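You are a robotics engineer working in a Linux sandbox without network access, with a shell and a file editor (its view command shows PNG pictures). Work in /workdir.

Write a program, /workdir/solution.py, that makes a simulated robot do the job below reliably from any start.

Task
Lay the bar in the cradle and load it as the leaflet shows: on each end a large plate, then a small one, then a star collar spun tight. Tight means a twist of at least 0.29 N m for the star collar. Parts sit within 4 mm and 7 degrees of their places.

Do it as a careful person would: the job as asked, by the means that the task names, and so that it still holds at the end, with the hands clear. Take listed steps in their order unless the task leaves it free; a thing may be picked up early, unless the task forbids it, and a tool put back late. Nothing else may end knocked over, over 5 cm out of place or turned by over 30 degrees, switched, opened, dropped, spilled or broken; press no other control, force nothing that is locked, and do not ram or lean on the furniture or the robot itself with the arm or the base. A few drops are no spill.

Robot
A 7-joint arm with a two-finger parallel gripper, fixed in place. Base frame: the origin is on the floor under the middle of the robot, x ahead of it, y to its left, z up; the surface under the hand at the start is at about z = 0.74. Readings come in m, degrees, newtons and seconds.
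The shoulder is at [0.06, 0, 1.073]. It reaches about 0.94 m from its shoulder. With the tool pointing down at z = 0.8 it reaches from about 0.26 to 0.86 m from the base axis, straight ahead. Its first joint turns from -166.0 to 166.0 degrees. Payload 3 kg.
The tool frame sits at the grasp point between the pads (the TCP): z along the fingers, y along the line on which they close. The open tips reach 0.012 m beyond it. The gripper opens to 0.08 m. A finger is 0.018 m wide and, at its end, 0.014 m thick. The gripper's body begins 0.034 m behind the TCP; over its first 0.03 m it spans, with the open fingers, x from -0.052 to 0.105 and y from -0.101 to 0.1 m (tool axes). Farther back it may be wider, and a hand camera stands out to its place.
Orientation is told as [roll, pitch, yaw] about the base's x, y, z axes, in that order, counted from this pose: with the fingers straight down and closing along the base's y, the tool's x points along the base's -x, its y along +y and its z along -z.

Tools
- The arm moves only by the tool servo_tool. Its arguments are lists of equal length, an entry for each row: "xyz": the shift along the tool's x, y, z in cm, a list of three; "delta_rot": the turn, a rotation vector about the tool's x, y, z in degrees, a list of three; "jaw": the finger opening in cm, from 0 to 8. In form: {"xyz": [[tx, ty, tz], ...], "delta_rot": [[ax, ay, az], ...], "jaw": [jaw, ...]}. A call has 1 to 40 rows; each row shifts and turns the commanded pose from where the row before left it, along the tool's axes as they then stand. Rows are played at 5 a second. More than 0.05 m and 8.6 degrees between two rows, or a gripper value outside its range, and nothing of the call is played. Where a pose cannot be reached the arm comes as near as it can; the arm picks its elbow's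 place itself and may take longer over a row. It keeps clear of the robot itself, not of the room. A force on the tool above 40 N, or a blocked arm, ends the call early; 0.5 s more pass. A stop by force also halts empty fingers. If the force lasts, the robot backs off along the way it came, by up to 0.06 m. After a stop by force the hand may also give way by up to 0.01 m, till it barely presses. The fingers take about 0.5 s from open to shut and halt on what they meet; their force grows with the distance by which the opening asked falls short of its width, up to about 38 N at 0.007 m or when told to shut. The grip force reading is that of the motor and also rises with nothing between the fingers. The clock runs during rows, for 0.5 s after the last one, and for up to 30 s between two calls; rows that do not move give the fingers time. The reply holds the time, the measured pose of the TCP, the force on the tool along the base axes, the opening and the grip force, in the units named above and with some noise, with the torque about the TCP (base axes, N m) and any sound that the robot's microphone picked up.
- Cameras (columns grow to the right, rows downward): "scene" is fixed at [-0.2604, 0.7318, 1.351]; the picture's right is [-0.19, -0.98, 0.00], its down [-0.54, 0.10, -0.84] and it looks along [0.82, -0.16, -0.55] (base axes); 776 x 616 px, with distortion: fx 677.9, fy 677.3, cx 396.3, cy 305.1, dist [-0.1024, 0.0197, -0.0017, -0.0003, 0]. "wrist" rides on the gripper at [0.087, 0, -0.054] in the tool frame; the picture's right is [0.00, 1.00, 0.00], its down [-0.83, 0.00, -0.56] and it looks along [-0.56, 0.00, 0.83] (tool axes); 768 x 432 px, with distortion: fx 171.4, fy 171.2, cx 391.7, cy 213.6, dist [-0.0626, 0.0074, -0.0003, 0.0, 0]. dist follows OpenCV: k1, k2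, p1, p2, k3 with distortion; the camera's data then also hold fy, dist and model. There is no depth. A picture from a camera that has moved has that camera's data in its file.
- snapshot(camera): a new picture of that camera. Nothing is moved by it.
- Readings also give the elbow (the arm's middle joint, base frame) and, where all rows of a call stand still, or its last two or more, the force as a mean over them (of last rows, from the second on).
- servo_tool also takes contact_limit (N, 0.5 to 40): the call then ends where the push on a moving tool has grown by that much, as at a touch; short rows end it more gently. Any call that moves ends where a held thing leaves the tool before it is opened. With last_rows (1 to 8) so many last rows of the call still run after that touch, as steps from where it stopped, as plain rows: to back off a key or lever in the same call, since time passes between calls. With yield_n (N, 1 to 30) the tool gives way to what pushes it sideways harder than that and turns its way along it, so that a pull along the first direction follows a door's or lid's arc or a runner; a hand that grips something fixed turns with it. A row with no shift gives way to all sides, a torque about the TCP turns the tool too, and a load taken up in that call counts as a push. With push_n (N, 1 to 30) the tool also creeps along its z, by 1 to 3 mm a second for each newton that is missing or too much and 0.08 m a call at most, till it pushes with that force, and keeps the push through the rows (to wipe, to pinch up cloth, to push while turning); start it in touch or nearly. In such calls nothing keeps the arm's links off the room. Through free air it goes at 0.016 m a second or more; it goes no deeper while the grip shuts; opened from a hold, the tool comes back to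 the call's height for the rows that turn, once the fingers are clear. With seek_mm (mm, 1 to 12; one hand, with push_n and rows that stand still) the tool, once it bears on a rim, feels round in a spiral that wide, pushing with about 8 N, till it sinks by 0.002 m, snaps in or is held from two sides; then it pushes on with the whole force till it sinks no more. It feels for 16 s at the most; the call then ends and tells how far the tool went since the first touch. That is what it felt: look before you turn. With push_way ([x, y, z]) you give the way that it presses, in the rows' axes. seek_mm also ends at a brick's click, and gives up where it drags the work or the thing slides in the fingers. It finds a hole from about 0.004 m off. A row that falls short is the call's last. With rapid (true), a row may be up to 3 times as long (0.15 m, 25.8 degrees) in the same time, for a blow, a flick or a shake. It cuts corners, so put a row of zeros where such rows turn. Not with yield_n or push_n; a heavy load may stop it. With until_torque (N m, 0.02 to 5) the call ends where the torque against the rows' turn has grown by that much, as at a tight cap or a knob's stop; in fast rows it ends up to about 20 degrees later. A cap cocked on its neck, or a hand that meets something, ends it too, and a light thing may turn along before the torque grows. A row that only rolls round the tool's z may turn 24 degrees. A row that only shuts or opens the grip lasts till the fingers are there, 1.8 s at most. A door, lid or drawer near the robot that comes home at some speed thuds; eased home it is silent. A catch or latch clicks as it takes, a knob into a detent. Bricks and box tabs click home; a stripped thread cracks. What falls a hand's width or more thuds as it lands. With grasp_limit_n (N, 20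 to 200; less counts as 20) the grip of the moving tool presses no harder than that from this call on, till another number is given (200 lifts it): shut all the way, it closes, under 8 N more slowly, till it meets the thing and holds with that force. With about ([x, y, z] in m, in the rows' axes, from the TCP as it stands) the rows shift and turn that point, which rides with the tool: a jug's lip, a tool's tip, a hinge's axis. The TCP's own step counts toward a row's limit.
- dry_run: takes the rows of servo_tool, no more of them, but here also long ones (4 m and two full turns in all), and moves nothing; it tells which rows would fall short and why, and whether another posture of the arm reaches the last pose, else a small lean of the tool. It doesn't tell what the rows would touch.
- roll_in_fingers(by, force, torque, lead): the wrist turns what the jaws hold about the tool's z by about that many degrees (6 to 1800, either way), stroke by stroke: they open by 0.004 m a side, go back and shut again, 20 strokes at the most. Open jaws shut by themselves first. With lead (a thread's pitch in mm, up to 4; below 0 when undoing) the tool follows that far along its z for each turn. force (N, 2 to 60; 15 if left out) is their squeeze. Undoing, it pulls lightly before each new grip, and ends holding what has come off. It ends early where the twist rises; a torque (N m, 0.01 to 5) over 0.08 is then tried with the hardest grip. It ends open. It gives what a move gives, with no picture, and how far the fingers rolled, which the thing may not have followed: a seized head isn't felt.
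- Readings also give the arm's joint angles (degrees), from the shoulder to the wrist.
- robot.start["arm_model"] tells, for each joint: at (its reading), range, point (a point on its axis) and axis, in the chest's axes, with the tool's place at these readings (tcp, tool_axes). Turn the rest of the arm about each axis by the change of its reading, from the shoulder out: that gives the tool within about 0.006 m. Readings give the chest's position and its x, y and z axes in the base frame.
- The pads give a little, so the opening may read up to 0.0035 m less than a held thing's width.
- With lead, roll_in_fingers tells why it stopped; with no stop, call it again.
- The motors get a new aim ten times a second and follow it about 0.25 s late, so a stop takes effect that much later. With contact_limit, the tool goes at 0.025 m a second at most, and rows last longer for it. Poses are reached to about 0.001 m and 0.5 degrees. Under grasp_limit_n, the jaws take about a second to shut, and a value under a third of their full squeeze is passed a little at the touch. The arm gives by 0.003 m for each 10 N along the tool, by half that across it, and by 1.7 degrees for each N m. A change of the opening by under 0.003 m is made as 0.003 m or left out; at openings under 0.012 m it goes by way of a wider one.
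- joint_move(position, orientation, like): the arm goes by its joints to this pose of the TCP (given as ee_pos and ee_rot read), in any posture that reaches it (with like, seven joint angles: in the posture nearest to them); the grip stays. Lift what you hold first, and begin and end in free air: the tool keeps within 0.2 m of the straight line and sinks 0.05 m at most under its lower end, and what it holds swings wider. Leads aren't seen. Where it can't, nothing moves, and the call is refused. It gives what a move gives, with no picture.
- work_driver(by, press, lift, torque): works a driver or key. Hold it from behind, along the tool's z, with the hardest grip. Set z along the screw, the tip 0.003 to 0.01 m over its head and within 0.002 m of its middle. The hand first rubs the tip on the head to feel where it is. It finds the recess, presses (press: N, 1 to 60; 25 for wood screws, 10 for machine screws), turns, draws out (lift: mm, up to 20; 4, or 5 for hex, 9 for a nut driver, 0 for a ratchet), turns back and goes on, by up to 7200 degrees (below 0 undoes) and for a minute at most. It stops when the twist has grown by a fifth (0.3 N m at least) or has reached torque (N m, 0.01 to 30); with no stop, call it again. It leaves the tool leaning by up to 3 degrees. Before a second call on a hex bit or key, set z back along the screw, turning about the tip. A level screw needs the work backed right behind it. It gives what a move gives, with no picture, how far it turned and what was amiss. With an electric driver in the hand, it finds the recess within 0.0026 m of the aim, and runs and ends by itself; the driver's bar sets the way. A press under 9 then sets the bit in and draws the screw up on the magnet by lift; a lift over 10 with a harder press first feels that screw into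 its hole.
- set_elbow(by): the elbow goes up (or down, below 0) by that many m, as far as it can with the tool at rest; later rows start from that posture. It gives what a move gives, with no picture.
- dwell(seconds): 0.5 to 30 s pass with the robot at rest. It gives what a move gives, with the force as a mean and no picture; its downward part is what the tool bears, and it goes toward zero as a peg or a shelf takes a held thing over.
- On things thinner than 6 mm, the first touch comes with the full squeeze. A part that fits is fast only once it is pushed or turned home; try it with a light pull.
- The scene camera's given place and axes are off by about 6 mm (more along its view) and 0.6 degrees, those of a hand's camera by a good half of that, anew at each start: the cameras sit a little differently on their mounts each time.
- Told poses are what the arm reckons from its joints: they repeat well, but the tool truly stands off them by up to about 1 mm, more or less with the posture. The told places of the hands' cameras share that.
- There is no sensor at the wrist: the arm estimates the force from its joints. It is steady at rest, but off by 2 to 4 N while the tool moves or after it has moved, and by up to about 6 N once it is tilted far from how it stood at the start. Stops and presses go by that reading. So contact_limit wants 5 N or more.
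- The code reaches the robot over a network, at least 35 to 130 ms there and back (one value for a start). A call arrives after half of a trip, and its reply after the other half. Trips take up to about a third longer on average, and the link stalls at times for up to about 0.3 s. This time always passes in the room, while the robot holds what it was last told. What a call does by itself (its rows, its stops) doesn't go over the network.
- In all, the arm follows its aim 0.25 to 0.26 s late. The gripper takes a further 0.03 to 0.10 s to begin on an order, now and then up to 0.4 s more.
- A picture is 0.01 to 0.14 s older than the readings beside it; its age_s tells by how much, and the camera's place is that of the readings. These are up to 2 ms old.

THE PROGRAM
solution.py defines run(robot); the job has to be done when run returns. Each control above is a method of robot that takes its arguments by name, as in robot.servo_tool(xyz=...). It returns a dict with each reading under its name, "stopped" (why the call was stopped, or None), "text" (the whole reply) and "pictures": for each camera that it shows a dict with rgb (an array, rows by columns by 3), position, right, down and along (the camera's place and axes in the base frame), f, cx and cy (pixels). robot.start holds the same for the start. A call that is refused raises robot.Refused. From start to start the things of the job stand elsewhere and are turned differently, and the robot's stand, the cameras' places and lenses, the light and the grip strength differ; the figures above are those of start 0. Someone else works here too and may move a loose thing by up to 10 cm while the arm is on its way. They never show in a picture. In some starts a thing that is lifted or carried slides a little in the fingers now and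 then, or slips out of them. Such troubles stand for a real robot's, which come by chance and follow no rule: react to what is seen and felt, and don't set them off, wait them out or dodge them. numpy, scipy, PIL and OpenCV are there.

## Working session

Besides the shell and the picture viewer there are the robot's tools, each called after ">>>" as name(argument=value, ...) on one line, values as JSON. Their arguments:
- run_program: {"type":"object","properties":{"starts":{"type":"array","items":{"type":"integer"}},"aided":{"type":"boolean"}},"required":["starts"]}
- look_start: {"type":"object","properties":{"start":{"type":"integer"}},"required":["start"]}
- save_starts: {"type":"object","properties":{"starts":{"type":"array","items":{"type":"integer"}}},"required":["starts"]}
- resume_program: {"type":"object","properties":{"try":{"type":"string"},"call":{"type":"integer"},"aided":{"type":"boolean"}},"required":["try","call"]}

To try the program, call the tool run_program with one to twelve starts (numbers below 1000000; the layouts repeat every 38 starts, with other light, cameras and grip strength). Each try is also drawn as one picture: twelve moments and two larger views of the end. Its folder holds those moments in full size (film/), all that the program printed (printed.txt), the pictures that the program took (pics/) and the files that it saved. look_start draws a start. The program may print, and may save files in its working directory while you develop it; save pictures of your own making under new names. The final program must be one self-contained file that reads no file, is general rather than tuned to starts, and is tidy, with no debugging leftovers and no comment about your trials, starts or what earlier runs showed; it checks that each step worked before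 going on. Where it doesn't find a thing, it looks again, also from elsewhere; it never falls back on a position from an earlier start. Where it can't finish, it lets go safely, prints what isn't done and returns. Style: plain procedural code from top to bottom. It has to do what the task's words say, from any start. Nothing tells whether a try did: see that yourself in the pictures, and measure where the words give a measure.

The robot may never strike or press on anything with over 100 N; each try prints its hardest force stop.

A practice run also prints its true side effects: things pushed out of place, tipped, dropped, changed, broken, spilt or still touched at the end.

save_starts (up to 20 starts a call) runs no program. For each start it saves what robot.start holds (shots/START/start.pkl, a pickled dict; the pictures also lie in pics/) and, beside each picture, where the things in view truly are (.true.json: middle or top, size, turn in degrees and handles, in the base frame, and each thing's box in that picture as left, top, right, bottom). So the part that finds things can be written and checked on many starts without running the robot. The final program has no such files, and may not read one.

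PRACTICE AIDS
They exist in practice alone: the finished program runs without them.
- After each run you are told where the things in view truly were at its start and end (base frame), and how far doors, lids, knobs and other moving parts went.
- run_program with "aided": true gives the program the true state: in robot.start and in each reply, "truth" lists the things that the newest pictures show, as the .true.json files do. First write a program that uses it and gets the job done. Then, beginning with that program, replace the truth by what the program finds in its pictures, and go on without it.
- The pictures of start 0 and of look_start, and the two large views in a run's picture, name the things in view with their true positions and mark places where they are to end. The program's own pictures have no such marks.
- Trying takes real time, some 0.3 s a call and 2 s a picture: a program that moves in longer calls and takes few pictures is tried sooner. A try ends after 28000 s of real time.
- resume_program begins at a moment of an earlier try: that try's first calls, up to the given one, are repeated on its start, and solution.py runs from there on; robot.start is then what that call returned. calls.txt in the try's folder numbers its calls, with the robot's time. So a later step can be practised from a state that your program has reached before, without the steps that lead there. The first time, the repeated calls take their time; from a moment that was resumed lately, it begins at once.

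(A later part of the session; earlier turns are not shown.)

>>> run_program(starts=[12,15,21,24,27,28,29,13,2,7,33,36], aided=true)

```text
start 12: the program ran to its end; ended at 1335 s after 612 calls; force stops 1, the hardest at 40 N; side effects: bell large left was dropped, not set down; picture: runs/055_start12/film.png
truly, at the start (base frame, m): dumbbell cradle middle [0.577, 0.543, 0.788], turned 73.0 degrees; dumbbell bar middle [0.445, 0.46, 0.762], turned -127.0 degrees; large weight plate middle [0.309, 0.642, 0.794], turned 38.0 degrees; small weight plate middle [0.28, 0.685, 0.784], turned -142.0 degrees; large weight plate middle [0.733, 0.314, 0.794], turned -115.0 degrees; small weight plate middle [0.779, 0.29, 0.784], turned 65.0 degrees; star collar middle [0.247, 0.725, 0.772], turned 121.0 degrees; plate stand middle [0.279, 0.684, 0.751], turned -52.0 degrees
truly, at the end (base frame, m): dumbbell cradle middle [0.523, 0.51, 0.788], turned 140.0 degrees; dumbbell bar middle [0.524, 0.509, 0.825], turned -131.0 degrees; large weight plate middle [0.472, 0.553, 0.824], turned -131.0 degrees; small weight plate middle [0.463, 0.561, 0.824], turned -131.0 degrees; large weight plate middle [0.575, 0.465, 0.824], turned 49.0 degrees; star collar middle [0.444, 0.578, 0.825], turned 49.0 degrees; plate stand middle [0.286, 0.683, 0.751], turned -50.0 degrees; leaflet middle [0.764, 0.659, 0.873], turned -46.0 degrees
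bar ok 
right large plate ok 
left large plate ok !forced 1/7.@82 [0.78 z8 t7 r0.67 e3] !fingers met something on the@100 [0.77 z9 t6 r0.67 e3] !fingers met something on the@118 [0.78 z9 t7 r0.67 e3] [0.77 z3 t3 r0.66 e3] !fingers met something on the@161 [0.81 z4 t3 r0.66 e3] [0.81 z5 t2 r0.62 e1] [0.73 z10 t10 r0.64 e4] !fingers met something on the@229 [0.73 z11 t11 r0.64 e4] SLIDE-c80@243 [0.73 z10 t9 r0.64 e5] !fingers met something on the@269 [0.74 z10 t10 r0.65 e5] !fingers met something on the@288 [0.75 z11 t10 r0.65 e3] !fingers met something on the@307 [0.75 z11 t11 r0.65 e3] SLIDE-c80@320 [0.78 z4 t3 r0.65 e3] [0.84 z44 t90 r0.62 e2]
right small plate ok SLIDE-c54@386 !forced 3/9.@403 [0.81 z17 t22 r0.73 e2]
left small plate ok !forced 3/8.@445 [0.74 z14 t18 r0.70 e4]
right collar ok !forced 6/26.@487 [0.69 z29 t11 r0.74 e1]
left collar ok !forced 7/26.@544 [0.74 z29 t4 r0.75 e2] !fingers met something on the@563 [0.70 z29 t1 r0.75 e2]
calls 612 real 2351

start 15: the program ran to its end; ended at 975 s after 416 calls; force stops 0; side effects: none; picture: runs/055_start15/film.png
truly, at the start (base frame, m): dumbbell cradle middle [0.55, 0.442, 0.788], turned -57.0 degrees; dumbbell bar middle [0.363, 0.401, 0.762], turned -124.0 degrees; large weight plate middle [0.332, 0.599, 0.794], turned 11.0 degrees; small weight plate middle [0.325, 0.65, 0.784], turned -169.0 degrees; large weight plate middle [0.684, 0.341, 0.794], turned -168.0 degrees; small weight plate middle [0.691, 0.29, 0.784], turned 11.0 degrees; star collar middle [0.314, 0.701, 0.772], turned 95.0 degrees; star collar middle [0.703, 0.239, 0.772], turned -85.0 degrees; plate stand middle [0.324, 0.65, 0.751], turned -79.0 degrees
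truly, at the end (base frame, m): dumbbell cradle middle [0.525, 0.435, 0.788], turned -44.0 degrees; dumbbell bar middle [0.524, 0.435, 0.825], turned 46.0 degrees; large weight plate middle [0.475, 0.482, 0.824], turned 46.0 degrees; small weight plate middle [0.467, 0.491, 0.824], turned 46.0 degrees; large weight plate middle [0.572, 0.388, 0.824], turned 46.0 degrees; star collar middle [0.448, 0.509, 0.825], turned 48.0 degrees; star collar middle [0.599, 0.362, 0.825], turned -134.0 degrees; plate stand middle [0.324, 0.65, 0.751], turned -79.0 degrees; leaflet middle [0.631, 0.659, 0.873], turned -44.0 degrees; plate stand middle [0.692, 0.289, 0.751], turned -78.0 degrees
bar ok !forced 5/8.@23 [0.59 z30 t83 r0.60 e1] !fingers met something on the@41 [0.60 z29 t83 r0.60 e1] SLIDE-b80@54 [0.66 z22 t89 r0.55 e1]
right large plate ok !forced 2/6.@99 [0.82 z20 t18 r0.71 e1] [0.80 z46 t90 r0.57 e2]
left large plate ok !forced 2/6.@161 [0.84 z6 t1 r0.61 e1] [0.83 z6 t1 r0.59 e1] [0.83 z45 t90 r0.56 e1]
right small plate ok !forced 2/6.@247 [0.82 z29 t2 r0.70 e1]
left small plate ok !forced 6/7.@289 [0.88 z20 t22 r0.66 e1]
right collar ok !forced 3/7.@331 [0.79 z32 t7 r0.67 e1]
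left collar ok 
calls 416 real 1817

start 21: the program ran to its end; ended at 1308 s after 583 calls; force stops 2, the hardest at 40 N; side effects: bell large left was dropped, not set down; bell large right was dropped, not set down; picture: runs/055_start21/film.png
truly, at the start (base frame, m): dumbbell cradle middle [0.523, 0.452, 0.788], turned -45.0 degrees; dumbbell bar middle [0.418, 0.365, 0.762], turned -129.0 degrees; large weight plate middle [0.35, 0.694, 0.794], turned 57.0 degrees; small weight plate middle [0.308, 0.725, 0.784], turned -123.0 degrees; large weight plate middle [0.626, 0.255, 0.794], turned -160.0 degrees; small weight plate middle [0.641, 0.206, 0.784], turned 20.0 degrees; star collar middle [0.263, 0.752, 0.772], turned 141.0 degrees; star collar middle [0.66, 0.157, 0.772], turned -76.0 degrees; plate stand middle [0.642, 0.206, 0.751], turned -70.0 degrees
truly, at the end (base frame, m): dumbbell cradle middle [0.506, 0.438, 0.788], turned -45.0 degrees; dumbbell bar middle [0.505, 0.439, 0.825], turned -135.0 degrees; large weight plate middle [0.457, 0.486, 0.824], turned -135.0 degrees; small weight plate middle [0.448, 0.495, 0.824], turned 45.0 degrees; large weight plate middle [0.553, 0.391, 0.824], turned 45.0 degrees; star collar middle [0.43, 0.513, 0.825], turned 46.0 degrees; star collar middle [0.58, 0.364, 0.825], turned 45.0 degrees; plate stand middle [0.308, 0.724, 0.751], turned -33.0 degrees; leaflet middle [0.685, 0.614, 0.873], turned -45.0 degrees; plate stand middle [0.642, 0.205, 0.751], turned -70.0 degrees
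bar ok 
right large plate ok !forced 2/5.@30 [0.82 z5 t1 r0.65 e2] !stopped in row 4: held thing@51 [0.84 z17 t17 r0.67 e2] [0.86 z5 t1 r0.77 e1] [0.83 z43 t90 r0.76 e2]
left large plate ok !forced 1/8.@137 [0.85 z16 t14 r0.73 e3] [0.82 z4 t2 r0.65 e3] [0.84 z14 t12 r0.55 e3] [0.74 z18 t2 r0.55 e2] !large plate does not stay up@222 [0.75 z18 t2 r0.55 e2] SLIDE-c80@235 [0.78 z19 t1 r0.55 e2] [0.85 z5 t1 r0.49 e2] [0.85 z43 t90 r0.56 e2]
right small plate ok !forced 5/7.@330 [0.80 z6 t3 r0.64 e1] !stopped in row 36: force on @351 [0.84 z35 t90 r0.65 e2] SLIDE-c80@367 !fingers met something on the@372 [0.82 z35 t90 r0.65 e2]
left small plate ok !forced 6/10.@414 [0.78 z35 t90 r0.68 e2] !small plate slipped out of f@434 [0.76 z35 t90 r0.67 e2]
right collar ok !forced 1/9.@477 [0.71 z7 t1 r0.63 e2]
left collar ok !forced 14/29.@534 [0.75 z7 t4 r0.64 e2]
calls 583 real 2532

start 24: the program ran to its end; ended at 1012 s after 441 calls; force stops 1, the hardest at 40 N; side effects: bell large left was dropped, not set down; picture: runs/055_start24/film.png
truly, at the start (base frame, m): dumbbell cradle middle [0.489, 0.593, 0.788], turned 33.0 degrees; dumbbell bar middle [0.294, 0.54, 0.762], turned -123.0 degrees; large weight plate middle [0.167, 0.712, 0.794], turned 50.0 degrees; small weight plate middle [0.129, 0.748, 0.784], turned -130.0 degrees; large weight plate middle [0.518, 0.378, 0.794], turned -150.0 degrees; small weight plate middle [0.541, 0.332, 0.784], turned 29.0 degrees; star collar middle [0.088, 0.781, 0.772], turned 133.0 degrees; star collar middle [0.568, 0.287, 0.772], turned -67.0 degrees
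truly, at the end (base frame, m): dumbbell cradle middle [0.352, 0.663, 0.788], turned -24.0 degrees; dumbbell bar middle [0.351, 0.664, 0.825], turned 66.0 degrees; large weight plate middle [0.4, 0.459, 0.786], turned 72.0 degrees; small weight plate middle [0.112, 0.753, 0.784], turned -136.0 degrees; large weight plate middle [0.413, 0.636, 0.824], turned -114.0 degrees; small weight plate middle [0.541, 0.332, 0.784], turned 30.0 degrees; star collar middle [0.075, 0.79, 0.772], turned -53.0 degrees; star collar middle [0.568, 0.287, 0.772], turned 80.0 degrees; plate stand middle [0.542, 0.332, 0.751], turned -60.0 degrees; leaflet middle [0.579, 0.791, 0.873], turned -45.0 degrees; plate stand middle [0.111, 0.752, 0.751], turned -46.0 degrees
bar ok !forced 5/7.@50 [0.55 z28 t85 r0.69 e2] !fingers met something on the@67 [0.54 z28 t85 r0.69 e2] SLIDE-b80@80 [0.65 z26 t83 r0.66 e3]
right large plate ok !forced 3/7.@125 [0.83 z44 t90 r0.72 e3]
left large plate FAILED !stopped in row 10: held thin@170 [0.82 z4 t3 r0.68 e3] !fingers met something on the@189 [0.84 z4 t4 r0.68 e2] !fingers met something on the@207 [0.84 z3 t2 r0.68 e3] [0.78 z14 t17 r0.59 e4] !fingers met something on the@249 [0.77 z13 t16 r0.59 e4] !fingers met something on the@267 [0.76 z13 t16 r0.59 e4] SLIDE-c80@280 [0.77 z10 t13 r0.59 e4] [0.82 z3 t2 r0.59 e3] !fingers met something on the@331 [0.81 z3 t3 r0.59 e3] !fingers met something on the@349 [0.83 z3 t1 r0.59 e3] !stopped in row 21: arm was b@371 [0.79 z3 t1 r0.59 e4] SLIDE-c40@387 [0.83 z3 t3 r0.59 e3] [0.83 z43 t90 r0.58 e2] !large plate slipped out of f@441
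calls 441 real 1742

start 27: the program ran to its end; ended at 1131 s after 325 calls; force stops 0; side effects: bell bar on the floor; picture: runs/055_start27/film.png
truly, at the start (base frame, m): dumbbell cradle middle [0.453, 0.523, 0.788], turned -45.0 degrees; dumbbell bar middle [0.326, 0.447, 0.762], turned -139.0 degrees; large weight plate middle [0.224, 0.72, 0.794], turned 78.0 degrees; small weight plate middle [0.174, 0.734, 0.784], turned -102.0 degrees; large weight plate middle [0.609, 0.35, 0.794], turned -132.0 degrees; small weight plate middle [0.646, 0.313, 0.784], turned 48.0 degrees; star collar middle [0.123, 0.744, 0.772], turned 161.0 degrees; star collar middle [0.685, 0.279, 0.772], turned -49.0 degrees; plate stand middle [0.646, 0.314, 0.751], turned -42.0 degrees
truly, at the end (base frame, m): dumbbell cradle middle [0.454, 0.523, 0.788], turned -33.0 degrees; large weight plate middle [0.224, 0.72, 0.794], turned 78.0 degrees; small weight plate middle [0.174, 0.734, 0.784], turned -102.0 degrees; large weight plate middle [0.609, 0.35, 0.794], turned -132.0 degrees; small weight plate middle [0.646, 0.313, 0.784], turned 48.0 degrees; star collar middle [0.123, 0.744, 0.772], turned 161.0 degrees; star collar middle [0.685, 0.279, 0.772], turned -49.0 degrees; leaflet middle [0.666, 0.611, 0.873], turned -44.0 degrees; plate stand middle [0.646, 0.314, 0.751], turned -42.0 degrees; plate stand middle [0.174, 0.733, 0.751], turned -12.0 degrees
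bar FAILED !forced 3/7.@23 [0.20 z22 t76 r0.32 e818] [0.17 z39 t84 r0.35 e797] [0.17 z25 t89 r0.35 e877] !bar was not found.@60 [0.19 z35 t66 r0.33 e833] [0.16 z39 t75 r0.36 e799] [0.16 z23 t87 r0.35 e890] !bar was not found.@97 [0.19 z39 t71 r0.32 e837] [0.19 z40 t76 r0.36 e799] [0.17 z21 t87 r0.35 e890] !bar was not found.@134 [0.19 z23 t77 r0.32 e819] [0.16 z42 t75 r0.35 e801] [0.17 z28 t84 r0.35 e894] !bar was not found.@171 [0.19 z27 t69 r0.33 e826] [0.16 z43 t76 r0.35 e801] [0.14 z21 t88 r0.35 e878] !bar was not found.@208 [0.17 z24 t76 r0.32 e819] [0.20 z41 t80 r0.35 e799] [0.18 z19 t85 r0.35 e886] !bar was not found.@245 [0.19 z21 t77 r0.32 e830] [0.19 z25 t75 r0.36 e791] [0.16 z22 t87 r0.34 e878] !bar was not found.@282 [0.21 z25 t80 r0.32 e822] [0.17 z29 t90 r0.35 e789] [0.20 z26 t64 r0.35 e877] [0.18 z20 t90 r0.64 e946] !bar was not found.@325
calls 325 real 2076

start 28: the program ran to its end; ended at 1944 s after 499 calls; force stops 0; side effects: bell bar on the floor; picture: runs/055_start28/film.png
truly, at the start (base frame, m): dumbbell cradle middle [0.39, 0.665, 0.788], turned -155.0 degrees; dumbbell bar middle [0.284, 0.543, 0.762], turned -131.0 degrees; large weight plate middle [0.142, 0.729, 0.794], turned 25.0 degrees; small weight plate middle [0.123, 0.778, 0.784], turned -156.0 degrees; large weight plate middle [0.514, 0.477, 0.794], turned -116.0 degrees; small weight plate middle [0.559, 0.452, 0.784], turned 63.0 degrees; star collar middle [0.101, 0.824, 0.772], turned 108.0 degrees; star collar middle [0.606, 0.429, 0.772], turned -33.0 degrees
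truly, at the end (base frame, m): dumbbell cradle middle [0.388, 0.67, 0.788], turned 161.0 degrees; dumbbell bar middle [0.262, 0.192, 0.022], turned -95.0 degrees; large weight plate middle [0.142, 0.729, 0.794], turned 25.0 degrees; small weight plate middle [0.123, 0.778, 0.784], turned -156.0 degrees; large weight plate middle [0.514, 0.477, 0.794], turned -116.0 degrees; small weight plate middle [0.559, 0.452, 0.784], turned 63.0 degrees; star collar middle [0.101, 0.824, 0.772], turned 108.0 degrees; star collar middle [0.606, 0.429, 0.772], turned -33.0 degrees; plate stand middle [0.56, 0.453, 0.751], turned -26.0 degrees
bar FAILED !forced 3/7.@41 [0.17 z37 t74 r0.40 e783] [0.16 z26 t85 r0.41 e762] [0.17 z36 t87 r0.44 e812] [0.14 z17 t82 r0.43 e771] [0.12 z56 t75 r0.42 e791] [0.20 z53 t88 r0.45 e789] !bar was not found.@96 [0.16 z36 t73 r0.40 e782] [0.15 z28 t84 r0.41 e764] [0.14 z57 t75 r0.43 e826] [0.14 z43 t66 r0.42 e790] [0.17 z37 t88 r0.47 e781] [0.14 z44 t83 r0.46 e789] [0.21 z50 t89 r0.44 e785] !bar was not found.@157 [0.17 z49 t84 r0.39 e792] [0.14 z30 t86 r0.39 e760] [0.19 z17 t88 r0.45 e793] [0.16 z21 t82 r0.42 e769] [0.14 z28 t84 r0.43 e768] [0.20 z53 t89 r0.45 e789] !bar was not found.@212 [0.18 z17 t82 r0.41 e767] [0.15 z46 t88 r0.38 e776] [0.18 z27 t88 r0.45 e805] [0.15 z19 t88 r0.42 e767] [0.15 z27 t85 r0.43 e767] [0.21 z53 t88 r0.45 e789] !bar was not found.@267 [0.18 z18 t85 r0.42 e765] [0.16 z29 t84 r0.40 e759] [0.20 z18 t89 r0.45 e795] [0.14 z23 t84 r0.42 e770] [0.17 z54 t80 r0.44 e790] [0.13 z48 t85 r0.44 e794] !bar was not found.@322 [0.16 z47 t84 r0.40 e790] [0.15 z35 t84 r0.40 e767] [0.15 z30 t81 r0.46 e814] [0.14 z19 t86 r0.42 e767] [0.15 z43 t83 r0.47 e787] [0.14 z22 t79 r0.43 e763] [0.19 z62 t83 r0.44 e797] !bar was not found.@383 [0.17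 z45 t85 r0.40 e790] [0.15 z27 t84 r0.41 e763] [0.19 z19 t88 r0.44 e793] [0.14 z22 t86 r0.43 e775] [0.15 z48 t81 r0.46 e792] [0.21 z54 t89 r0.44 e789] !bar was not found.@438 [0.18 z49 t85 r0.39 e791] [0.18 z17 t78 r0.38 e746] [0.16 z30 t83 r0.45 e808] [0.13 z48 t84 r0.44 e799] [0.17 z40 t86 r0.46 e783] [0.15 z28 t85 r0.43 e768] [0.20 z52 t89 r0.45 e788] !bar was not found.@499
calls 499 real 3259

start 29: the program ran to its end; ended at 1456 s after 562 calls; force stops 1, the hardest at 42 N; side effects: none; picture: runs/055_start29/film.png
truly, at the start (base frame, m): dumbbell cradle middle [0.373, 0.542, 0.788], turned -165.0 degrees; dumbbell bar middle [0.209, 0.502, 0.762], turned -134.0 degrees; large weight plate middle [0.144, 0.725, 0.794], turned 38.0 degrees; small weight plate middle [0.114, 0.767, 0.784], turned -143.0 degrees; large weight plate middle [0.469, 0.368, 0.794], turned -139.0 degrees; small weight plate middle [0.501, 0.327, 0.784], turned 41.0 degrees; star collar middle [0.082, 0.808, 0.772], turned 121.0 degrees; star collar middle [0.536, 0.288, 0.772], turned -56.0 degrees
truly, at the end (base frame, m): dumbbell cradle middle [0.214, 0.592, 0.788], turned 141.0 degrees; dumbbell bar middle [0.212, 0.593, 0.825], turned -129.0 degrees; large weight plate middle [0.144, 0.725, 0.794], turned 38.0 degrees; small weight plate middle [0.114, 0.767, 0.784], turned -143.0 degrees; large weight plate middle [0.294, 0.526, 0.824], turned -136.0 degrees; small weight plate middle [0.501, 0.327, 0.784], turned 41.0 degrees; star collar middle [0.082, 0.808, 0.772], turned 121.0 degrees; star collar middle [0.536, 0.288, 0.772], turned 124.0 degrees; leaflet middle [0.473, 0.756, 0.873], turned -45.0 degrees; plate stand middle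 [0.113, 0.767, 0.751], turned -52.0 degrees; plate stand middle [0.502, 0.327, 0.751], turned -49.0 degrees
bar ok !forced 4/8.@32 [0.59 z28 t83 r0.59 e2] !fingers met something on the@50 [0.58 z28 t84 r0.58 e2] SLIDE-b80@63 [0.64 z28 t84 r0.59 e2]
right large plate FAILED !forced 2/5.@110 [0.77 z5 t3 r0.58 e1] !stopped in row 22: arm was b@131 [0.72 z77 t83 r0.58 e1] SLIDE-c80@148 [0.26 z62 t89 r0.59 e28] [0.16 z68 t63 r0.72 e133] [0.30 z59 t85 r0.59 e30] [0.17 z60 t69 r0.72 e145] [0.18 z65 t68 r0.60 e34] [0.14 z45 t85 r0.68 e119] !large plate was not found.@212 [0.25 z57 t84 r0.59 e31] [0.16 z67 t64 r0.72 e136] [0.25 z63 t90 r0.58 e26] [0.17 z59 t68 r0.71 e139] [0.17 z62 t70 r0.60 e37] [0.14 z66 t59 r0.72 e150] !large plate was not found.@267 [0.26 z58 t84 r0.59 e31] [0.17 z72 t63 r0.71 e131] [0.39 z70 t81 r0.59 e18] [0.17 z60 t68 r0.71 e137] [0.18 z64 t69 r0.60 e35] [0.14 z49 t85 r0.68 e117] !large plate was not found.@323 [0.45 z73 t87 r0.59 e12] SLIDE-c80@337 [0.27 z60 t88 r0.58 e28] [0.10 z62 t90 r0.68 e105] [0.27 z69 t78 r0.59 e20] [0.13 z61 t52 r0.70 e143] [0.15 z49 t67 r0.59 e48] [0.15 z48 t77 r0.67 e114] !large plate was not found.@400 [0.28 z62 t89 r0.58 e26] [0.10 z73 t85 r0.67 e96] [0.33 z49 t81 r0.59 e40] [0.12 z62 t52 r0.70 e141] [0.16 z50 t67 r0.59 e47] [0.15 z45 t81 r0.68 e122] !large plate was not found.@456 [0.27 z55 t89 r0.58 e33] [0.10 z59 t81 r0.68 e114] [0.33 z56 t83 r0.58 e32] [0.13 z62 t52 r0.70 e141] [0.11 z55 t77 r0.61 e80] [0.14 z38 t68 r0.67 e116] !large plate was not found.@512 [0.13 z55 t80 r0.62 e59] [0.32 z50 t82 r0.59 e39] [0.12 z62 t52 r0.70 e141] [0.15 z49 t67 r0.59 e48] [0.15 z49 t85 r0.69 e129] !large plate was not found.@562
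calls 562 real 2407

start 13: the program ran to its end; ended at 1938 s after 498 calls; force stops 0; side effects: bell bar on the floor; picture: runs/055_start13/film.png
truly, at the start (base frame, m): dumbbell cradle middle [0.441, 0.583, 0.788], turned 36.0 degrees; dumbbell bar middle [0.324, 0.526, 0.762], turned -133.0 degrees; large weight plate middle [0.208, 0.658, 0.794], turned 32.0 degrees; small weight plate middle [0.182, 0.704, 0.784], turned -148.0 degrees; large weight plate middle [0.511, 0.372, 0.794], turned -128.0 degrees; small weight plate middle [0.55, 0.337, 0.784], turned 51.0 degrees; star collar middle [0.154, 0.748, 0.772], turned 115.0 degrees; star collar middle [0.591, 0.305, 0.772], turned -45.0 degrees; plate stand middle [0.181, 0.704, 0.751], turned -58.0 degrees
truly, at the end (base frame, m): dumbbell cradle middle [0.438, 0.587, 0.788], turned -20.0 degrees; dumbbell bar middle [0.168, 0.228, 0.022], turned 73.0 degrees; large weight plate middle [0.208, 0.658, 0.794], turned 32.0 degrees; small weight plate middle [0.182, 0.704, 0.784], turned -148.0 degrees; large weight plate middle [0.511, 0.372, 0.794], turned -128.0 degrees; small weight plate middle [0.55, 0.337, 0.784], turned 51.0 degrees; star collar middle [0.154, 0.748, 0.772], turned 115.0 degrees; star collar middle [0.591, 0.305, 0.772], turned -45.0 degrees; leaflet middle [0.538, 0.808, 0.873], turned -44.0 degrees; plate stand middle [0.55, 0.338, 0.751], turned -38.0 degrees; plate stand middle [0.181, 0.704, 0.751], turned -58.0 degrees
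bar FAILED !forced 4/6.@50 [0.20 z47 t85 r0.39 e778] [0.09 z55 t67 r0.71 e899] [0.19 z24 t86 r0.42 e763] [0.10 z33 t75 r0.72 e885] [0.18 z44 t79 r0.45 e796] [0.11 z50 t66 r0.72 e900] !bar was not found.@105 [0.20 z20 t90 r0.39 e752] [0.10 z20 t86 r0.71 e868] [0.19 z43 t89 r0.41 e779] [0.10 z44 t66 r0.71 e890] [0.19 z59 t69 r0.44 e808] [0.10 z18 t81 r0.70 e865] !bar was not found.@160 [0.21 z21 t89 r0.40 e755] [0.10 z22 t86 r0.71 e869] [0.19 z26 t87 r0.42 e764] [0.10 z16 t81 r0.70 e862] [0.18 z40 t89 r0.45 e793] [0.10 z45 t68 r0.71 e891] !bar was not found.@215 [0.21 z22 t90 r0.40 e756] [0.12 z48 t72 r0.72 e897] [0.18 z43 t89 r0.41 e779] [0.10 z30 t90 r0.72 e881] [0.18 z40 t89 r0.45 e793] [0.10 z41 t66 r0.71 e887] !bar was not found.@270 [0.21 z21 t90 r0.39 e752] [0.11 z50 t67 r0.71 e898] [0.21 z22 t70 r0.43 e762] [0.10 z45 t65 r0.71 e890] [0.17 z43 t88 r0.45 e795] [0.09 z43 t66 r0.72 e893] !bar was not found.@326 [0.20 z21 t90 r0.41 e755] [0.08 z47 t61 r0.71 e894] [0.22 z33 t70 r0.42 e771] [0.09 z49 t66 r0.72 e899] [0.16 z40 t89 r0.45 e793] [0.10 z17 t89 r0.71 e867] !bar was not found.@381 [0.19 z21 t88 r0.39 e752] [0.10 z48 t66 r0.72 e898] [0.19 z43 t89 r0.41 e779] [0.09 z32 t71 r0.71 e882] [0.20 z16 t88 r0.45 e769] [0.19 z36 t76 r0.74 e900] [0.10 z50 t71 r0.71 e898] !bar was not found.@442 [0.22 z20 t89 r0.39 e752] [0.10 z16 t78 r0.70 e862] [0.18 z19 t80 r0.43 e760] [0.11 z21 t90 r0.71 e868] [0.17 z58 t71 r0.45 e808] [0.11 z43 t67 r0.71 e889] !bar was not found.@498
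calls 498 real 3258

start 2: the program ran to its end; ended at 635 s after 311 calls; force stops 0; side effects: none; picture: runs/055_start2/film.png
truly, at the start (base frame, m): dumbbell cradle middle [0.385, 0.592, 0.788], turned -145.0 degrees; dumbbell bar middle [0.209, 0.55, 0.762], turned -132.0 degrees; large weight plate middle [0.05, 0.743, 0.794], turned 8.0 degrees; small weight plate middle [0.046, 0.795, 0.784], turned -172.0 degrees; large weight plate middle [0.56, 0.458, 0.794], turned -143.0 degrees; small weight plate middle [0.589, 0.414, 0.784], turned 36.0 degrees; star collar middle [0.038, 0.846, 0.772], turned 91.0 degrees; star collar middle [0.621, 0.373, 0.772], turned -60.0 degrees; plate stand middle [0.59, 0.415, 0.751], turned -54.0 degrees
truly, at the end (base frame, m): dumbbell cradle middle [0.37, 0.576, 0.788], turned 159.0 degrees; dumbbell bar middle [0.371, 0.576, 0.825], turned -112.0 degrees; large weight plate middle [0.308, 0.601, 0.824], turned 69.0 degrees; small weight plate middle [0.297, 0.605, 0.824], turned 69.0 degrees; large weight plate middle [0.433, 0.55, 0.824], turned 67.0 degrees; star collar middle [0.273, 0.615, 0.825], turned 68.0 degrees; leaflet middle [0.499, 0.781, 0.873], turned -47.0 degrees; plate stand middle [0.046, 0.772, 0.751], turned -82.0 degrees; plate stand middle [0.591, 0.414, 0.751], turned -53.0 degrees
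bar ok !forced 4/8.@50 [0.61 z28 t83 r0.62 e1]
right large plate ok 
left large plate ok 
right small plate ok !forced 2/7.@119 [0.76 z45 t90 r0.67 e1]
left small plate ok 
right collar ok !forced 5/9.@183 [0.77 z31 t6 r0.70 e1] !collar was not found.@205 [0.79 z30 t5 r0.70 e1]
left collar ok !forced 4/19.@262 [0.74 z32 t53 r0.81 e1]
calls 311 real 1360

start 7: the program ran to its end; ended at 577 s after 291 calls; force stops 1, the hardest at 40 N; side effects: none; picture: runs/055_start7/film.png
truly, at the start (base frame, m): dumbbell cradle middle [0.349, 0.727, 0.788], turned -147.0 degrees; dumbbell bar middle [0.286, 0.545, 0.762], turned -132.0 degrees; large weight plate middle [0.141, 0.751, 0.794], turned 39.0 degrees; small weight plate middle [0.11, 0.793, 0.784], turned -141.0 degrees; large weight plate middle [0.511, 0.516, 0.794], turned -124.0 degrees; small weight plate middle [0.553, 0.484, 0.784], turned 56.0 degrees; star collar middle [0.077, 0.833, 0.772], turned 122.0 degrees; star collar middle [0.596, 0.456, 0.772], turned -41.0 degrees
truly, at the end (base frame, m): dumbbell cradle middle [0.312, 0.632, 0.788], turned 172.0 degrees; dumbbell bar middle [0.313, 0.632, 0.825], turned -99.0 degrees; large weight plate middle [0.246, 0.642, 0.824], turned 81.0 degrees; small weight plate middle [0.234, 0.644, 0.824], turned -99.0 degrees; large weight plate middle [0.38, 0.622, 0.824], turned -99.0 degrees; small weight plate middle [0.392, 0.62, 0.824], turned -99.0 degrees; star collar middle [0.209, 0.648, 0.825], turned -99.0 degrees; star collar middle [0.417, 0.616, 0.825], turned 81.0 degrees; plate stand middle [0.108, 0.794, 0.751], turned -51.0 degrees; leaflet middle [0.552, 0.808, 0.873], turned -45.0 degrees; plate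 stand middle [0.553, 0.485, 0.751], turned -34.0 degrees
bar ok !forced 2/9.@32 [0.66 z22 t90 r0.66 e1]
right large plate ok !forced 5/6.@69 [0.79 z46 t90 r0.75 e1]
left large plate ok !forced 5/8.@106 [0.77 z46 t90 r0.68 e1]
right small plate ok 
left small plate ok 
right collar ok !forced 9/10.@185 [0.51 z24 t82 r0.77 e2]
left collar ok !forced 2/22.@242 [0.67 z20 t43 r0.83 e1]
calls 291 real 1227

start 33: the program ran to its end; ended at 583 s after 279 calls; force stops 0; side effects: none; picture: runs/055_start33/film.png
truly, at the start (base frame, m): dumbbell cradle middle [0.351, 0.66, 0.788], turned 121.0 degrees; dumbbell bar middle [0.334, 0.42, 0.762], turned -140.0 degrees; large weight plate middle [0.102, 0.663, 0.794], turned 31.0 degrees; small weight plate middle [0.078, 0.709, 0.784], turned -149.0 degrees; large weight plate middle [0.549, 0.4, 0.794], turned -123.0 degrees; small weight plate middle [0.591, 0.369, 0.784], turned 57.0 degrees; star collar middle [0.05, 0.753, 0.772], turned 115.0 degrees; star collar middle [0.635, 0.342, 0.772], turned -39.0 degrees; plate stand middle [0.077, 0.709, 0.751], turned -59.0 degrees
truly, at the end (base frame, m): dumbbell cradle middle [0.339, 0.627, 0.788], turned 160.0 degrees; dumbbell bar middle [0.338, 0.627, 0.825], turned -110.0 degrees; large weight plate middle [0.275, 0.649, 0.824], turned 70.0 degrees; small weight plate middle [0.263, 0.653, 0.824], turned 70.0 degrees; large weight plate middle [0.402, 0.604, 0.824], turned -110.0 degrees; star collar middle [0.239, 0.662, 0.825], turned -110.0 degrees; plate stand middle [0.077, 0.709, 0.751], turned -59.0 degrees; leaflet middle [0.544, 0.756, 0.873], turned -45.0 degrees
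bar ok !forced 7/10.@41 [0.63 z29 t86 r0.66 e2]
right large plate ok 
left large plate ok 
right small plate ok !forced 3/11.@110 [0.78 z57 t90 r0.66 e2]
left small plate ok !forced 3/7.@152 [0.85 z15 t18 r0.75 e2]
right collar ok 
left collar ok !forced 3/22.@230 [0.77 z6 t4 r0.83 e3]
calls 279 real 1265

start 36: the program ran to its end; ended at 604 s after 267 calls; force stops 0; side effects: none; picture: runs/055_start36/film.png
truly, at the start (base frame, m): dumbbell cradle middle [0.362, 0.622, 0.788], turned -158.0 degrees; dumbbell bar middle [0.326, 0.435, 0.762], turned -132.0 degrees; large weight plate middle [0.197, 0.711, 0.794], turned 38.0 degrees; small weight plate middle [0.167, 0.754, 0.784], turned -142.0 degrees; large weight plate middle [0.539, 0.313, 0.794], turned -108.0 degrees; small weight plate middle [0.587, 0.294, 0.784], turned 72.0 degrees; star collar middle [0.135, 0.794, 0.772], turned 121.0 degrees; star collar middle [0.637, 0.279, 0.772], turned -24.0 degrees
truly, at the end (base frame, m): dumbbell cradle middle [0.355, 0.598, 0.788], turned 173.0 degrees; dumbbell bar middle [0.354, 0.598, 0.825], turned -97.0 degrees; small weight plate middle [0.151, 0.808, 0.783], turned -55.0 degrees; large weight plate middle [0.421, 0.589, 0.824], turned -98.0 degrees; star collar middle [0.138, 0.835, 0.772], turned -57.0 degrees; star collar middle [0.637, 0.279, 0.772], turned 162.0 degrees; plate stand middle [0.166, 0.789, 0.751], turned -58.0 degrees; leaflet middle [0.573, 0.71, 0.873], turned -44.0 degrees
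bar ok !forced 2/8.@32 [0.63 z21 t90 r0.58 e2]
right large plate ok 
left large plate ok 
right small plate ok 
left small plate FAILED !forced 1/8.@122 [0.75 z42 t38 r0.78 e2] !fingers met something on the@140 [0.75 z42 t39 r0.78 e2] !fingers met something on the@158 [0.75 z42 t38 r0.78 e2] !fingers met something on the@177 [0.76 z42 t39 r0.79 e2] !fingers met something on the@195 [0.74 z42 t39 r0.79 e2] !fingers met something on the@213 [0.73 z42 t38 r0.80 e2] !fingers met something on the@231 [0.76 z42 t38 r0.81 e2] !fingers met something on the@249 [0.73 z42 t39 r0.81 e2] !fingers met something on the@267
calls 267 real 1114
```

```bash
cd /workdir && for r in 15 21 12 24; do echo "=== $r"; awk '/^>> take (left|right) large/{buf=""} {buf=buf"\n"$0} /^>> stand_up/{on=1} on&&/^>> find_again/{print buf; on=0; want=1} want&&/^POSE/{print; want=0}' runs/055_start$r/log.txt | grep -v "snap\|^>>\|^<<\|^$" | sed 's/servo //; s/, /,/g; s/ q \[[^]]*\]//; s/the force on the tool changed.*//' | awk '/^CHOOSE|^MEAS|^POSE/{print substr($0,1,110);next} /j0.0|j2\.|j3\./{print substr($0,1,125)}' | head -${N:-48}; done
```

```text
=== 15
CHOOSE right large plate None cost 100 hand 14.8 fingers 10.5 stretch 0.037 roll 139 lean 19
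MEASURE#11 True 0.82 moved 0.7 right large plate err ax -0.3 lat 0.0 z 1.0 yaw 73.8 tilt 17
  [118] n2 j0.0 t311 p [0.6521,0.3553,0.7774] [17.2,-7.5,172.3] F [0.3,-0.4,2.0] w 0.0362 30.1  
  [119] n6 j0.0 t313 p [0.6521,0.3554,0.8419] [17.5,-7.6,172.2] F [-0.6,-0.2,-7.1] w 0.0361 29.0  
  [120] n40 j0.0 t323 p [0.6051,0.2546,0.8591] [47.9,56.6,-49.5] F [1.9,-4.3,-4.8] w 0.036 29.7  
  [121] n7 j0.0 t325 p [0.5998,0.2448,0.8166] [-0.1,77.5,-102.9] F [2.3,-3.0,-3.1] w 0.0359 29.0  
  [122] n8 j0.0 t328 p [0.5997,0.2441,0.7877] [-1.4,77.6,-104.5] F [0.4,-4.3,-1.6] w 0.0358 28.5 STOP stopped in row 8: 
POSE 0.80 [0.5742 0.2558 0.7856] tilt 90 true (array([ 1.,-1., 1.]),90)
CHOOSE left large plate None cost 100 hand 12.4 fingers 1.8 stretch 0.196 roll -25 lean 13
MEASURE#19 True 0.89 moved 0.2 left large plate err ax -0.1 lat -0.5 z 0.5 yaw 17.0 tilt 180
  [180] n2 j0.0 t447 p [0.3717,0.5404,0.7582] [0.2,-13.3,38.5] F [0.4,-1.5,7.4] w 0.0362 29.9  
  [181] n7 j0.0 t449 p [0.3719,0.5394,0.8328] [0.3,-13.0,38.5] F [-0.6,0.6,-5.2] w 0.0358 29.6  
  [182] n29 j0.0 t457 p [0.3422,0.4557,0.8151] [0.5,76.9,-170.8] F [0.6,-3.2,-1.2] w 0.0356 30.0  
  [183] n8 j0.0 t459 p [0.3422,0.4559,0.7887] [-0.9,77.1,-171.1] F [-0.2,-4.2,-0.1] w 0.0356 29.9 STOP stopped in row 8: 
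POSE 0.83 [0.3885 0.4892 0.7458] tilt 1 true (array([ 0.,-1.,-0.]),180)
CHOOSE left large plate None cost 100 hand 6.5 fingers 1.8 stretch 0.228 roll -9 lean 13
MEASURE#20 True 0.87 moved 0.3 left large plate err ax -0.1 lat -0.7 z 0.5 yaw 47.0 tilt 180
  [204] n2 j0.0 t509 p [0.3656,0.507,0.7555] [-0.1,-12.6,51.0] F [0.1,-1.9,-1.1] w 0.0366 30.0  
  [205] n7 j0.0 t511 p [0.3658,0.5071,0.8335] [0.4,-12.7,50.9] F [0.2,-1.1,-5.2] w 0.0359 27.8  
  [206] n28 j0.0 t519 p [0.345,0.4561,0.8162] [0.7,76.8,-170.3] F [0.2,-1.9,-2.9] w 0.0359 27.5  
  [207] n8 j0.0 t521 p [0.3448,0.457,0.7887] [-0.5,76.9,-171.0] F [-1.5,-4.0,-2.1] w 0.0359 27.7 STOP stopped in row 8: 
POSE 0.83 [0.3395 0.4822 0.7852] tilt 90 true (array([0.,0.,0.]),90)
=== 21
CHOOSE right large plate None cost 100 hand -7.8 fingers 1.8 stretch 0.108 roll 88 lean 13
MEASURE#6 True 0.81 moved 1.6 right large plate err ax 0.4 lat -0.4 z 0.5 yaw 38.0 tilt 0
  [49] n2 j0.0 t102 p [0.6349,0.3642,0.7547] [0.0,-12.7,114.1] F [-0.3,-1.5,1.7] w 0.0367 41.5  
  [50] n7 j0.0 t104 p [0.635,0.3644,0.8314] [-0.6,-12.4,114.3] F [-0.1,0.9,-10.4] w 0.0361 39.1  
  [51] n38 j0.0 t107 p [0.6387,0.3575,0.8733] [0.0,-14.4,107.7] F [-0.3,0.5,0.8] w 0.0 31.7 STOP stopped in row 4: the held t
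POSE 0.84 [0.6491 0.3102 0.7575] tilt 17 true (array([ 0., 0.,-2.]),17)
CHOOSE right large plate None cost 100 hand 19.2 fingers 9.1 stretch 0.078 roll 87 lean 5
MEASURE#7 True 0.83 moved 0.4 right large plate err ax 0.4 lat -0.4 z -1.5 yaw -78.8 tilt 17
  [71] n2 j0.0 t154 p [0.6749,0.3259,0.7634] [3.7,3.5,115.7] F [0.0,2.4,0.1] w 0.0369 41.4  
  [72] n6 j0.0 t156 p [0.675,0.3253,0.83] [3.5,3.3,115.8] F [-1.7,0.5,-4.3] w 0.0367 41.0  
  [73] n36 j0.0 t165 p [0.7748,0.1338,0.815] [0.5,77.2,-98.8] F [0.4,-0.4,-0.7] w 0.0367 41.5  
  [74] n8 j0.0 t167 p [0.7755,0.1333,0.7872] [2.2,77.2,-97.5] F [-1.7,0.3,6.4] w 0.0367 41.1  
POSE 0.86 [0.7644 0.3038 0.7449] tilt 1 true (array([ 0., 1.,-1.]),180)
CHOOSE right large plate None cost 100 hand 6.7 fingers 1.8 stretch 0.047 roll 23 lean 13
MEASURE#8 True 0.89 moved 1.5 right large plate err ax -0.2 lat -0.2 z 0.5 yaw 58.0 tilt 180
  [95] n2 j0.0 t214 p [0.7826,0.281,0.7562] [0.3,-13.0,41.8] F [-0.1,-0.6,1.9] w 0.036 40.7  
  [96] n7 j0.0 t216 p [0.7827,0.2803,0.8333] [0.0,-13.0,41.8] F [-0.3,0.0,-3.6] w 0.036 40.9  
  [97] n26 j0.0 t224 p [0.7757,0.1313,0.8159] [-1.6,77.6,-100.9] F [-1.8,-0.2,-1.9] w 0.036 40.9  
  [98] n8 j0.0 t226 p [0.7747,0.1321,0.7869] [1.5,77.6,-98.3] F [-0.6,-0.1,1.0] w 0.036 40.3 STOP stopped in row 8: 
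POSE 0.83 [0.8033 0.1375 0.7835] tilt 90 true (array([-1., 0.,-2.]),90)
CHOOSE left large plate None cost 100 hand 21.6 fingers 1.2 stretch 0.102 roll 17 lean 22
MEASURE#16 True 0.89 moved 0.7 left large plate err ax -0.3 lat 0.2 z -2.4 yaw -74.6 tilt 165
  [156] n2 j0.0 t341 p [0.363,0.6611,0.7717] [14.3,-16.3,70.0] F [-2.1,1.2,1.8] w 0.0366 41.1  
  [157] n6 j0.0 t343 p [0.3639,0.6612,0.84] [14.5,-16.3,69.8] F [-0.9,1.1,-3.7] w 0.036 40.9  
  [158] n23 j0.0 t350 p [0.3419,0.5341,0.8161] [1.2,76.9,173.5] F [1.5,-2.3,-0.6] w 0.036 41.4  
  [159] n8 j0.0 t352 p [0.3417,0.5332,0.7874] [-2.4,77.5,169.9] F [1.7,-0.2,0.3] w 0.036 40.9 STOP stopped in row 8: 
POSE 0.82 [0.3916 0.5546 0.7441] tilt 2 true (array([ 2., 1.,-2.]),180)
CHOOSE left large plate None cost 100 hand 9.3 fingers 1.8 stretch 0.130 roll -69 lean 13
MEASURE#17 True 0.89 moved 2.8 left large plate err ax -0.3 lat 0.8 z 0.5 yaw 89.0 tilt 180
  [180] n2 j0.0 t402 p [0.3902,0.5835,0.7545] [-0.1,-12.8,-2.5] F [-1.2,-1.2,2.1] w 0.0369 40.7  
  [181] n7 j0.0 t404 p [0.3901,0.5837,0.8324] [0.1,-13.0,-2.6] F [-0.4,-0.7,-4.6] w 0.0369 41.3  
  [182] n32 j0.0 t413 p [0.318,0.5079,0.8152] [-1.0,76.9,172.6] F [1.6,-0.5,-2.1] w 0.0369 40.8  
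  [183] n8 j0.0 t415 p [0.3177,0.5085,0.7876] [0.1,76.8,173.6] F [0.6,-0.7,-0.5] w 0.0369 41.2 STOP stopped in row 8: 
POSE 0.84 [0.5043 0.3181 0.7537] tilt 12 true (array([ 0., 0.,-3.]),167)
CHOOSE left large plate None cost 100 hand 6.9 fingers 7.4 stretch 0.279 roll 23 lean 20
MEASURE#18 True 0.87 moved 0.4 left large plate err ax -0.2 lat 0.6 z -3.3 yaw -58.0 tilt 167
  [204] n2 j0.0 t469 p [0.4828,0.3346,0.7686] [12.0,-15.9,48.8] F [0.1,0.4,1.5] w 0.037 40.6  
  [205] n6 j0.0 t471 p [0.4801,0.3291,0.8378] [12.4,-15.4,47.9] F [-8.8,-12.2,-4.8] w 0.0366 40.4  
  [206] n26 j0.0 t479 p [0.3147,0.4585,0.8158] [-0.6,76.9,170.8] F [2.6,0.1,-1.6] w 0.0365 40.5  
  [207] n8 j0.0 t481 p [0.3158,0.4581,0.7876] [-1.3,76.8,169.6] F [0.7,-0.3,0.4] w 0.0365 40.7 STOP stopped in row 8: 
POSE 0.74 [0.4646 0.3734 0.7583] tilt 2 true (array([ 1., 0.,-2.]),180)
CHOOSE left large plate None cost 100 hand 10.4 fingers 2.5 stretch 0.273 roll -2 lean 14
MEASURE#20 True 0.85 moved 0.6 left large plate err ax 0.3 lat -0.8 z -1.5 yaw -59.2 tilt 180
  [262] n2 j0.0 t608 p [0.4431,0.3966,0.7685] [-0.9,-13.7,45.0] F [-1.4,-0.7,7.2] w 0.0369 40.8  
  [263] n6 j0.0 t610 p [0.4437,0.3968,0.8314] [-0.7,-13.7,45.0] F [-0.5,-0.1,-4.9] w 0.0369 41.5  
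  [264] n27 j0.0 t618 p [0.3148,0.4626,0.815] [0.6,77.0,172.0] F [2.2,-0.7,0.2] w 0.0369 40.9  
  [265] n8 j0.0 t620 p [0.3155,0.4635,0.7871] [-1.7,77.4,169.5] F [0.0,-2.7,8.2] w 0.0369 41.2  
POSE 0.85 [0.4529 0.2861 0.7448] tilt 1 true (array([ 1., 0.,-1.]),0)
=== 12
CHOOSE left large plate None cost 100 hand 6.5 fingers 1.8 stretch 0.158 roll -38 lean 13
MEASURE#22 True 0.84 moved 1.9 left large plate err ax -1.3 lat 0.9 z -4.5 yaw 2.0 tilt 175
  [137] n2 j0.0 t269 p [0.3789,0.5769,0.7557] [0.2,-13.1,27.8] F [0.7,1.6,1.8] w 0.037 24.1  
  [138] n7 j0.0 t271 p [0.3793,0.5768,0.833] [-0.1,-13.1,27.8] F [0.0,2.1,-4.8] w 0.0358 24.7  
  [139] n28 j0.0 t278 p [0.5776,0.3395,0.8153] [-0.8,76.9,-98.1] F [-2.7,0.6,-6.5] w 0.0358 25.6  
  [140] n8 j0.0 t280 p [0.5766,0.3404,0.7873] [1.7,76.4,-96.6] F [-0.6,-0.3,-3.6] w 0.0358 24.5 STOP stopped in row 8: 
POSE 0.77 [0.6093 0.3704 0.7433] tilt 3 true (array([ 1.,-1.,-3.]),180)
CHOOSE left large plate None cost 100 hand 6.8 fingers 1.8 stretch 0.166 roll 65 lean 13
MEASURE#24 True 0.85 moved 0.7 left large plate err ax 0.0 lat -1.0 z 0.5 yaw -52.0 tilt 180
  [180] n2 j0.0 t370 p [0.5791,0.3677,0.7559] [0.1,-12.9,94.1] F [-2.6,0.7,0.3] w 0.0368 24.9  
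  [181] n7 j0.0 t372 p [0.5791,0.3676,0.8337] [0.0,-13.3,94.2] F [-0.7,1.7,-6.3] w 0.0368 24.5  
  [182] n35 j0.0 t380 p [0.6596,0.3071,0.8161] [0.7,77.2,-99.9] F [-2.5,0.7,-5.9] w 0.0368 25.7  
  [183] n8 j0.0 t382 p [0.6602,0.3065,0.7874] [-0.9,77.4,-101.4] F [-1.4,2.0,-4.7] w 0.0368 24.9 STOP stopped in row 8: 
POSE 0.81 [0.5687 0.3527 0.7448] tilt 2 true (array([ 1.,-0.,-1.]),180)
CHOOSE left large plate None cost 100 hand 18.6 fingers 1.8 stretch 0.194 roll 20 lean 13
MEASURE#25 True 0.80 moved 1.9 left large plate err ax -1.0 lat -0.5 z 0.5 yaw -87.0 tilt 180
  [205] n2 j0.0 t429 p [0.59,0.3324,0.7563] [-0.1,-12.9,49.4] F [0.6,0.6,1.2] w 0.0366 24.3  
  [206] n7 j0.0 t431 p [0.5903,0.3326,0.834] [-0.2,-12.9,49.4] F [-0.9,2.5,-4.8] w 0.0366 25.3  
  [207] n29 j0.0 t438 p [0.5772,0.3393,0.8165] [-0.3,76.8,-97.8] F [-0.7,0.6,-5.3] w 0.0364 24.9  
  [208] n8 j0.0 t441 p [0.5776,0.34,0.7872] [0.3,77.4,-97.8] F [-1.2,2.5,-4.3] w 0.0364 24.3 STOP stopped in row 8: 
POSE 0.73 [0.5778 0.382  0.7504] tilt 10 true (array([ 2., 1.,-4.]),170)
CHOOSE left large plate None cost 100 hand 11.7 fingers 1.8 stretch 0.184 roll 21 lean 13
MEASURE#32 True 0.89 moved 2.2 left large plate err ax -1.5 lat -0.9 z 0.5 yaw 12.0 tilt 180
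  [347] n2 j0.0 t749 p [0.5539,0.3967,0.7554] [-0.1,-12.8,56.9] F [1.2,2.4,1.3] w 0.0368 25.1  
  [348] n7 j0.0 t751 p [0.5533,0.3972,0.8333] [0.0,-13.0,56.9] F [-0.5,2.5,-3.5] w 0.0362 25.0  
  [349] n22 j0.0 t757 p [0.5757,0.3266,0.8161] [1.9,77.1,164.9] F [-1.1,2.7,-4.5] w 0.0362 24.9  
  [350] n8 j0.0 t759 p [0.5769,0.3265,0.7885] [-1.8,77.4,161.7] F [0.9,2.6,-2.6] w 0.036 24.8 STOP stopped in row 8: 
POSE 0.84 [0.5825 0.337  0.7838] tilt 90 true (array([-1., 0.,-2.]),90)
=== 24
CHOOSE left large plate None cost 100 hand 8.7 fingers 1.8 stretch 0.128 roll -27 lean 13
MEASURE#28 True 0.88 moved 2.5 left large plate err ax -0.9 lat -0.6 z 0.5 yaw -36.0 tilt 0
  [226] n2 j0.0 t513 p [0.2105,0.6743,0.7557] [0.1,-13.2,54.1] F [1.8,-0.2,-0.2] w 0.0365 41.3  
  [227] n7 j0.0 t515 p [0.2105,0.6747,0.8337] [0.0,-13.0,54.0] F [1.9,0.3,-5.5] w 0.0365 41.2  
  [228] n27 j0.0 t522 p [0.2401,0.6094,0.8159] [-0.4,76.9,-156.3] F [3.3,-1.5,-7.4] w 0.0362 39.6  
  [229] n8 j0.0 t524 p [0.2404,0.6092,0.7881] [0.0,76.9,-155.4] F [3.2,-1.7,-7.1] w 0.0362 38.9 STOP stopped in row 8: 
POSE 0.78 [0.3768 0.5006 0.7538] tilt 17 true (array([ 1.,-1.,-3.]),14)
CHOOSE left large plate None cost 100 hand 7.4 fingers 3.5 stretch 0.238 roll 41 lean 25
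MEASURE#32 True 0.72 moved 2.1 left large plate err ax -1.5 lat -0.4 z -4.0 yaw -27.5 tilt 9
  [307] n2 j0.0 t703 p [0.3742,0.52,0.7617] [-6.8,-23.5,93.7] F [2.7,0.4,1.6] w 0.0378 40.2  
  [308] n6 j0.0 t705 p [0.3747,0.5205,0.8355] [-7.0,-23.9,93.8] F [3.1,0.5,-5.2] w 0.0368 37.4  
  [309] n28 j0.0 t713 p [0.3465,0.4777,0.816] [-0.8,77.3,-72.9] F [0.8,-0.9,-5.6] w 0.0365 37.0  
  [310] n8 j0.0 t715 p [0.347,0.4767,0.7876] [-0.6,77.4,-72.8] F [0.9,-2.1,-4.4] w 0.0365 37.2 STOP stopped in row 8: 
POSE 0.82 [0.3198 0.5246 0.7429] tilt 2 true (array([ 1.,-0.,-3.]),0)
CHOOSE left large plate None cost 100 hand 25.0 fingers 1.8 stretch 0.237 roll -8 lean 13
MEASURE#35 True 0.83 moved 1.9 left large plate err ax -0.9 lat -0.6 z 0.5 yaw 85.0 tilt 0
  [369] n2 j0.0 t846 p [0.3428,0.507,0.7557] [-0.1,-12.8,54.0] F [1.3,0.3,0.8] w 0.0365 40.4  
  [370] n7 j0.0 t847 p [0.343,0.5071,0.8331] [-0.4,-13.2,54.2] F [1.0,0.1,-6.0] w 0.0365 41.2  
  [371] n24 j0.0 t854 p [0.3362,0.4898,0.8189] [37.1,61.3,-32.3] F [1.2,-0.5,-4.9] w 0.0365 40.9 STOP stopped in row 21: the 
  [372] n28 j0.0 t856 p [0.3336,0.4901,0.9294] [36.4,61.2,-33.0] F [1.5,-1.3,-4.9] w 0.0365 41.0 STOP stopped in row 6: the a
  [373] n37 j0.0 t864 p [0.3434,0.5082,0.7562] [0.2,-13.3,54.2] F [1.8,-0.5,-3.8] w 0.0365 39.9  
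POSE 0.79 [0.3191 0.5283 0.7426] tilt 1 true (array([ 1., 0.,-3.]),0)
CHOOSE left large plate None cost 100 hand 25.0 fingers 1.8 stretch 0.240 roll 20 lean 13
MEASURE#37 True 0.80 moved 1.4 left large plate err ax -0.2 lat -1.7 z 0.5 yaw 84.0 tilt 0
  [415] n2 j0.0 t953 p [0.2902,0.5296,0.7563] [0.2,-12.9,83.6] F [3.2,-0.7,2.8] w 0.0358 41.1  
  [416] n7 j0.0 t955 p [0.2906,0.5296,0.8331] [0.2,-12.9,83.6] F [1.7,-0.2,-5.1] w 0.0358 41.4  
  [417] n20 j0.0 t961 p [0.3837,0.4393,0.8163] [0.1,77.0,163.5] F [1.2,0.1,-7.0] w 0.0358 40.7  
  [418] n8 j0.0 t963 p [0.3836,0.4391,0.7868] [0.6,76.9,164.5] F [0.2,-0.6,-6.4] w 0.0358 41.4 STOP stopped in row 8: 
POSE 0.83 [0.4003 0.4643 0.7828] tilt 90 true (array([ 0., 0.,-2.]),90)
```

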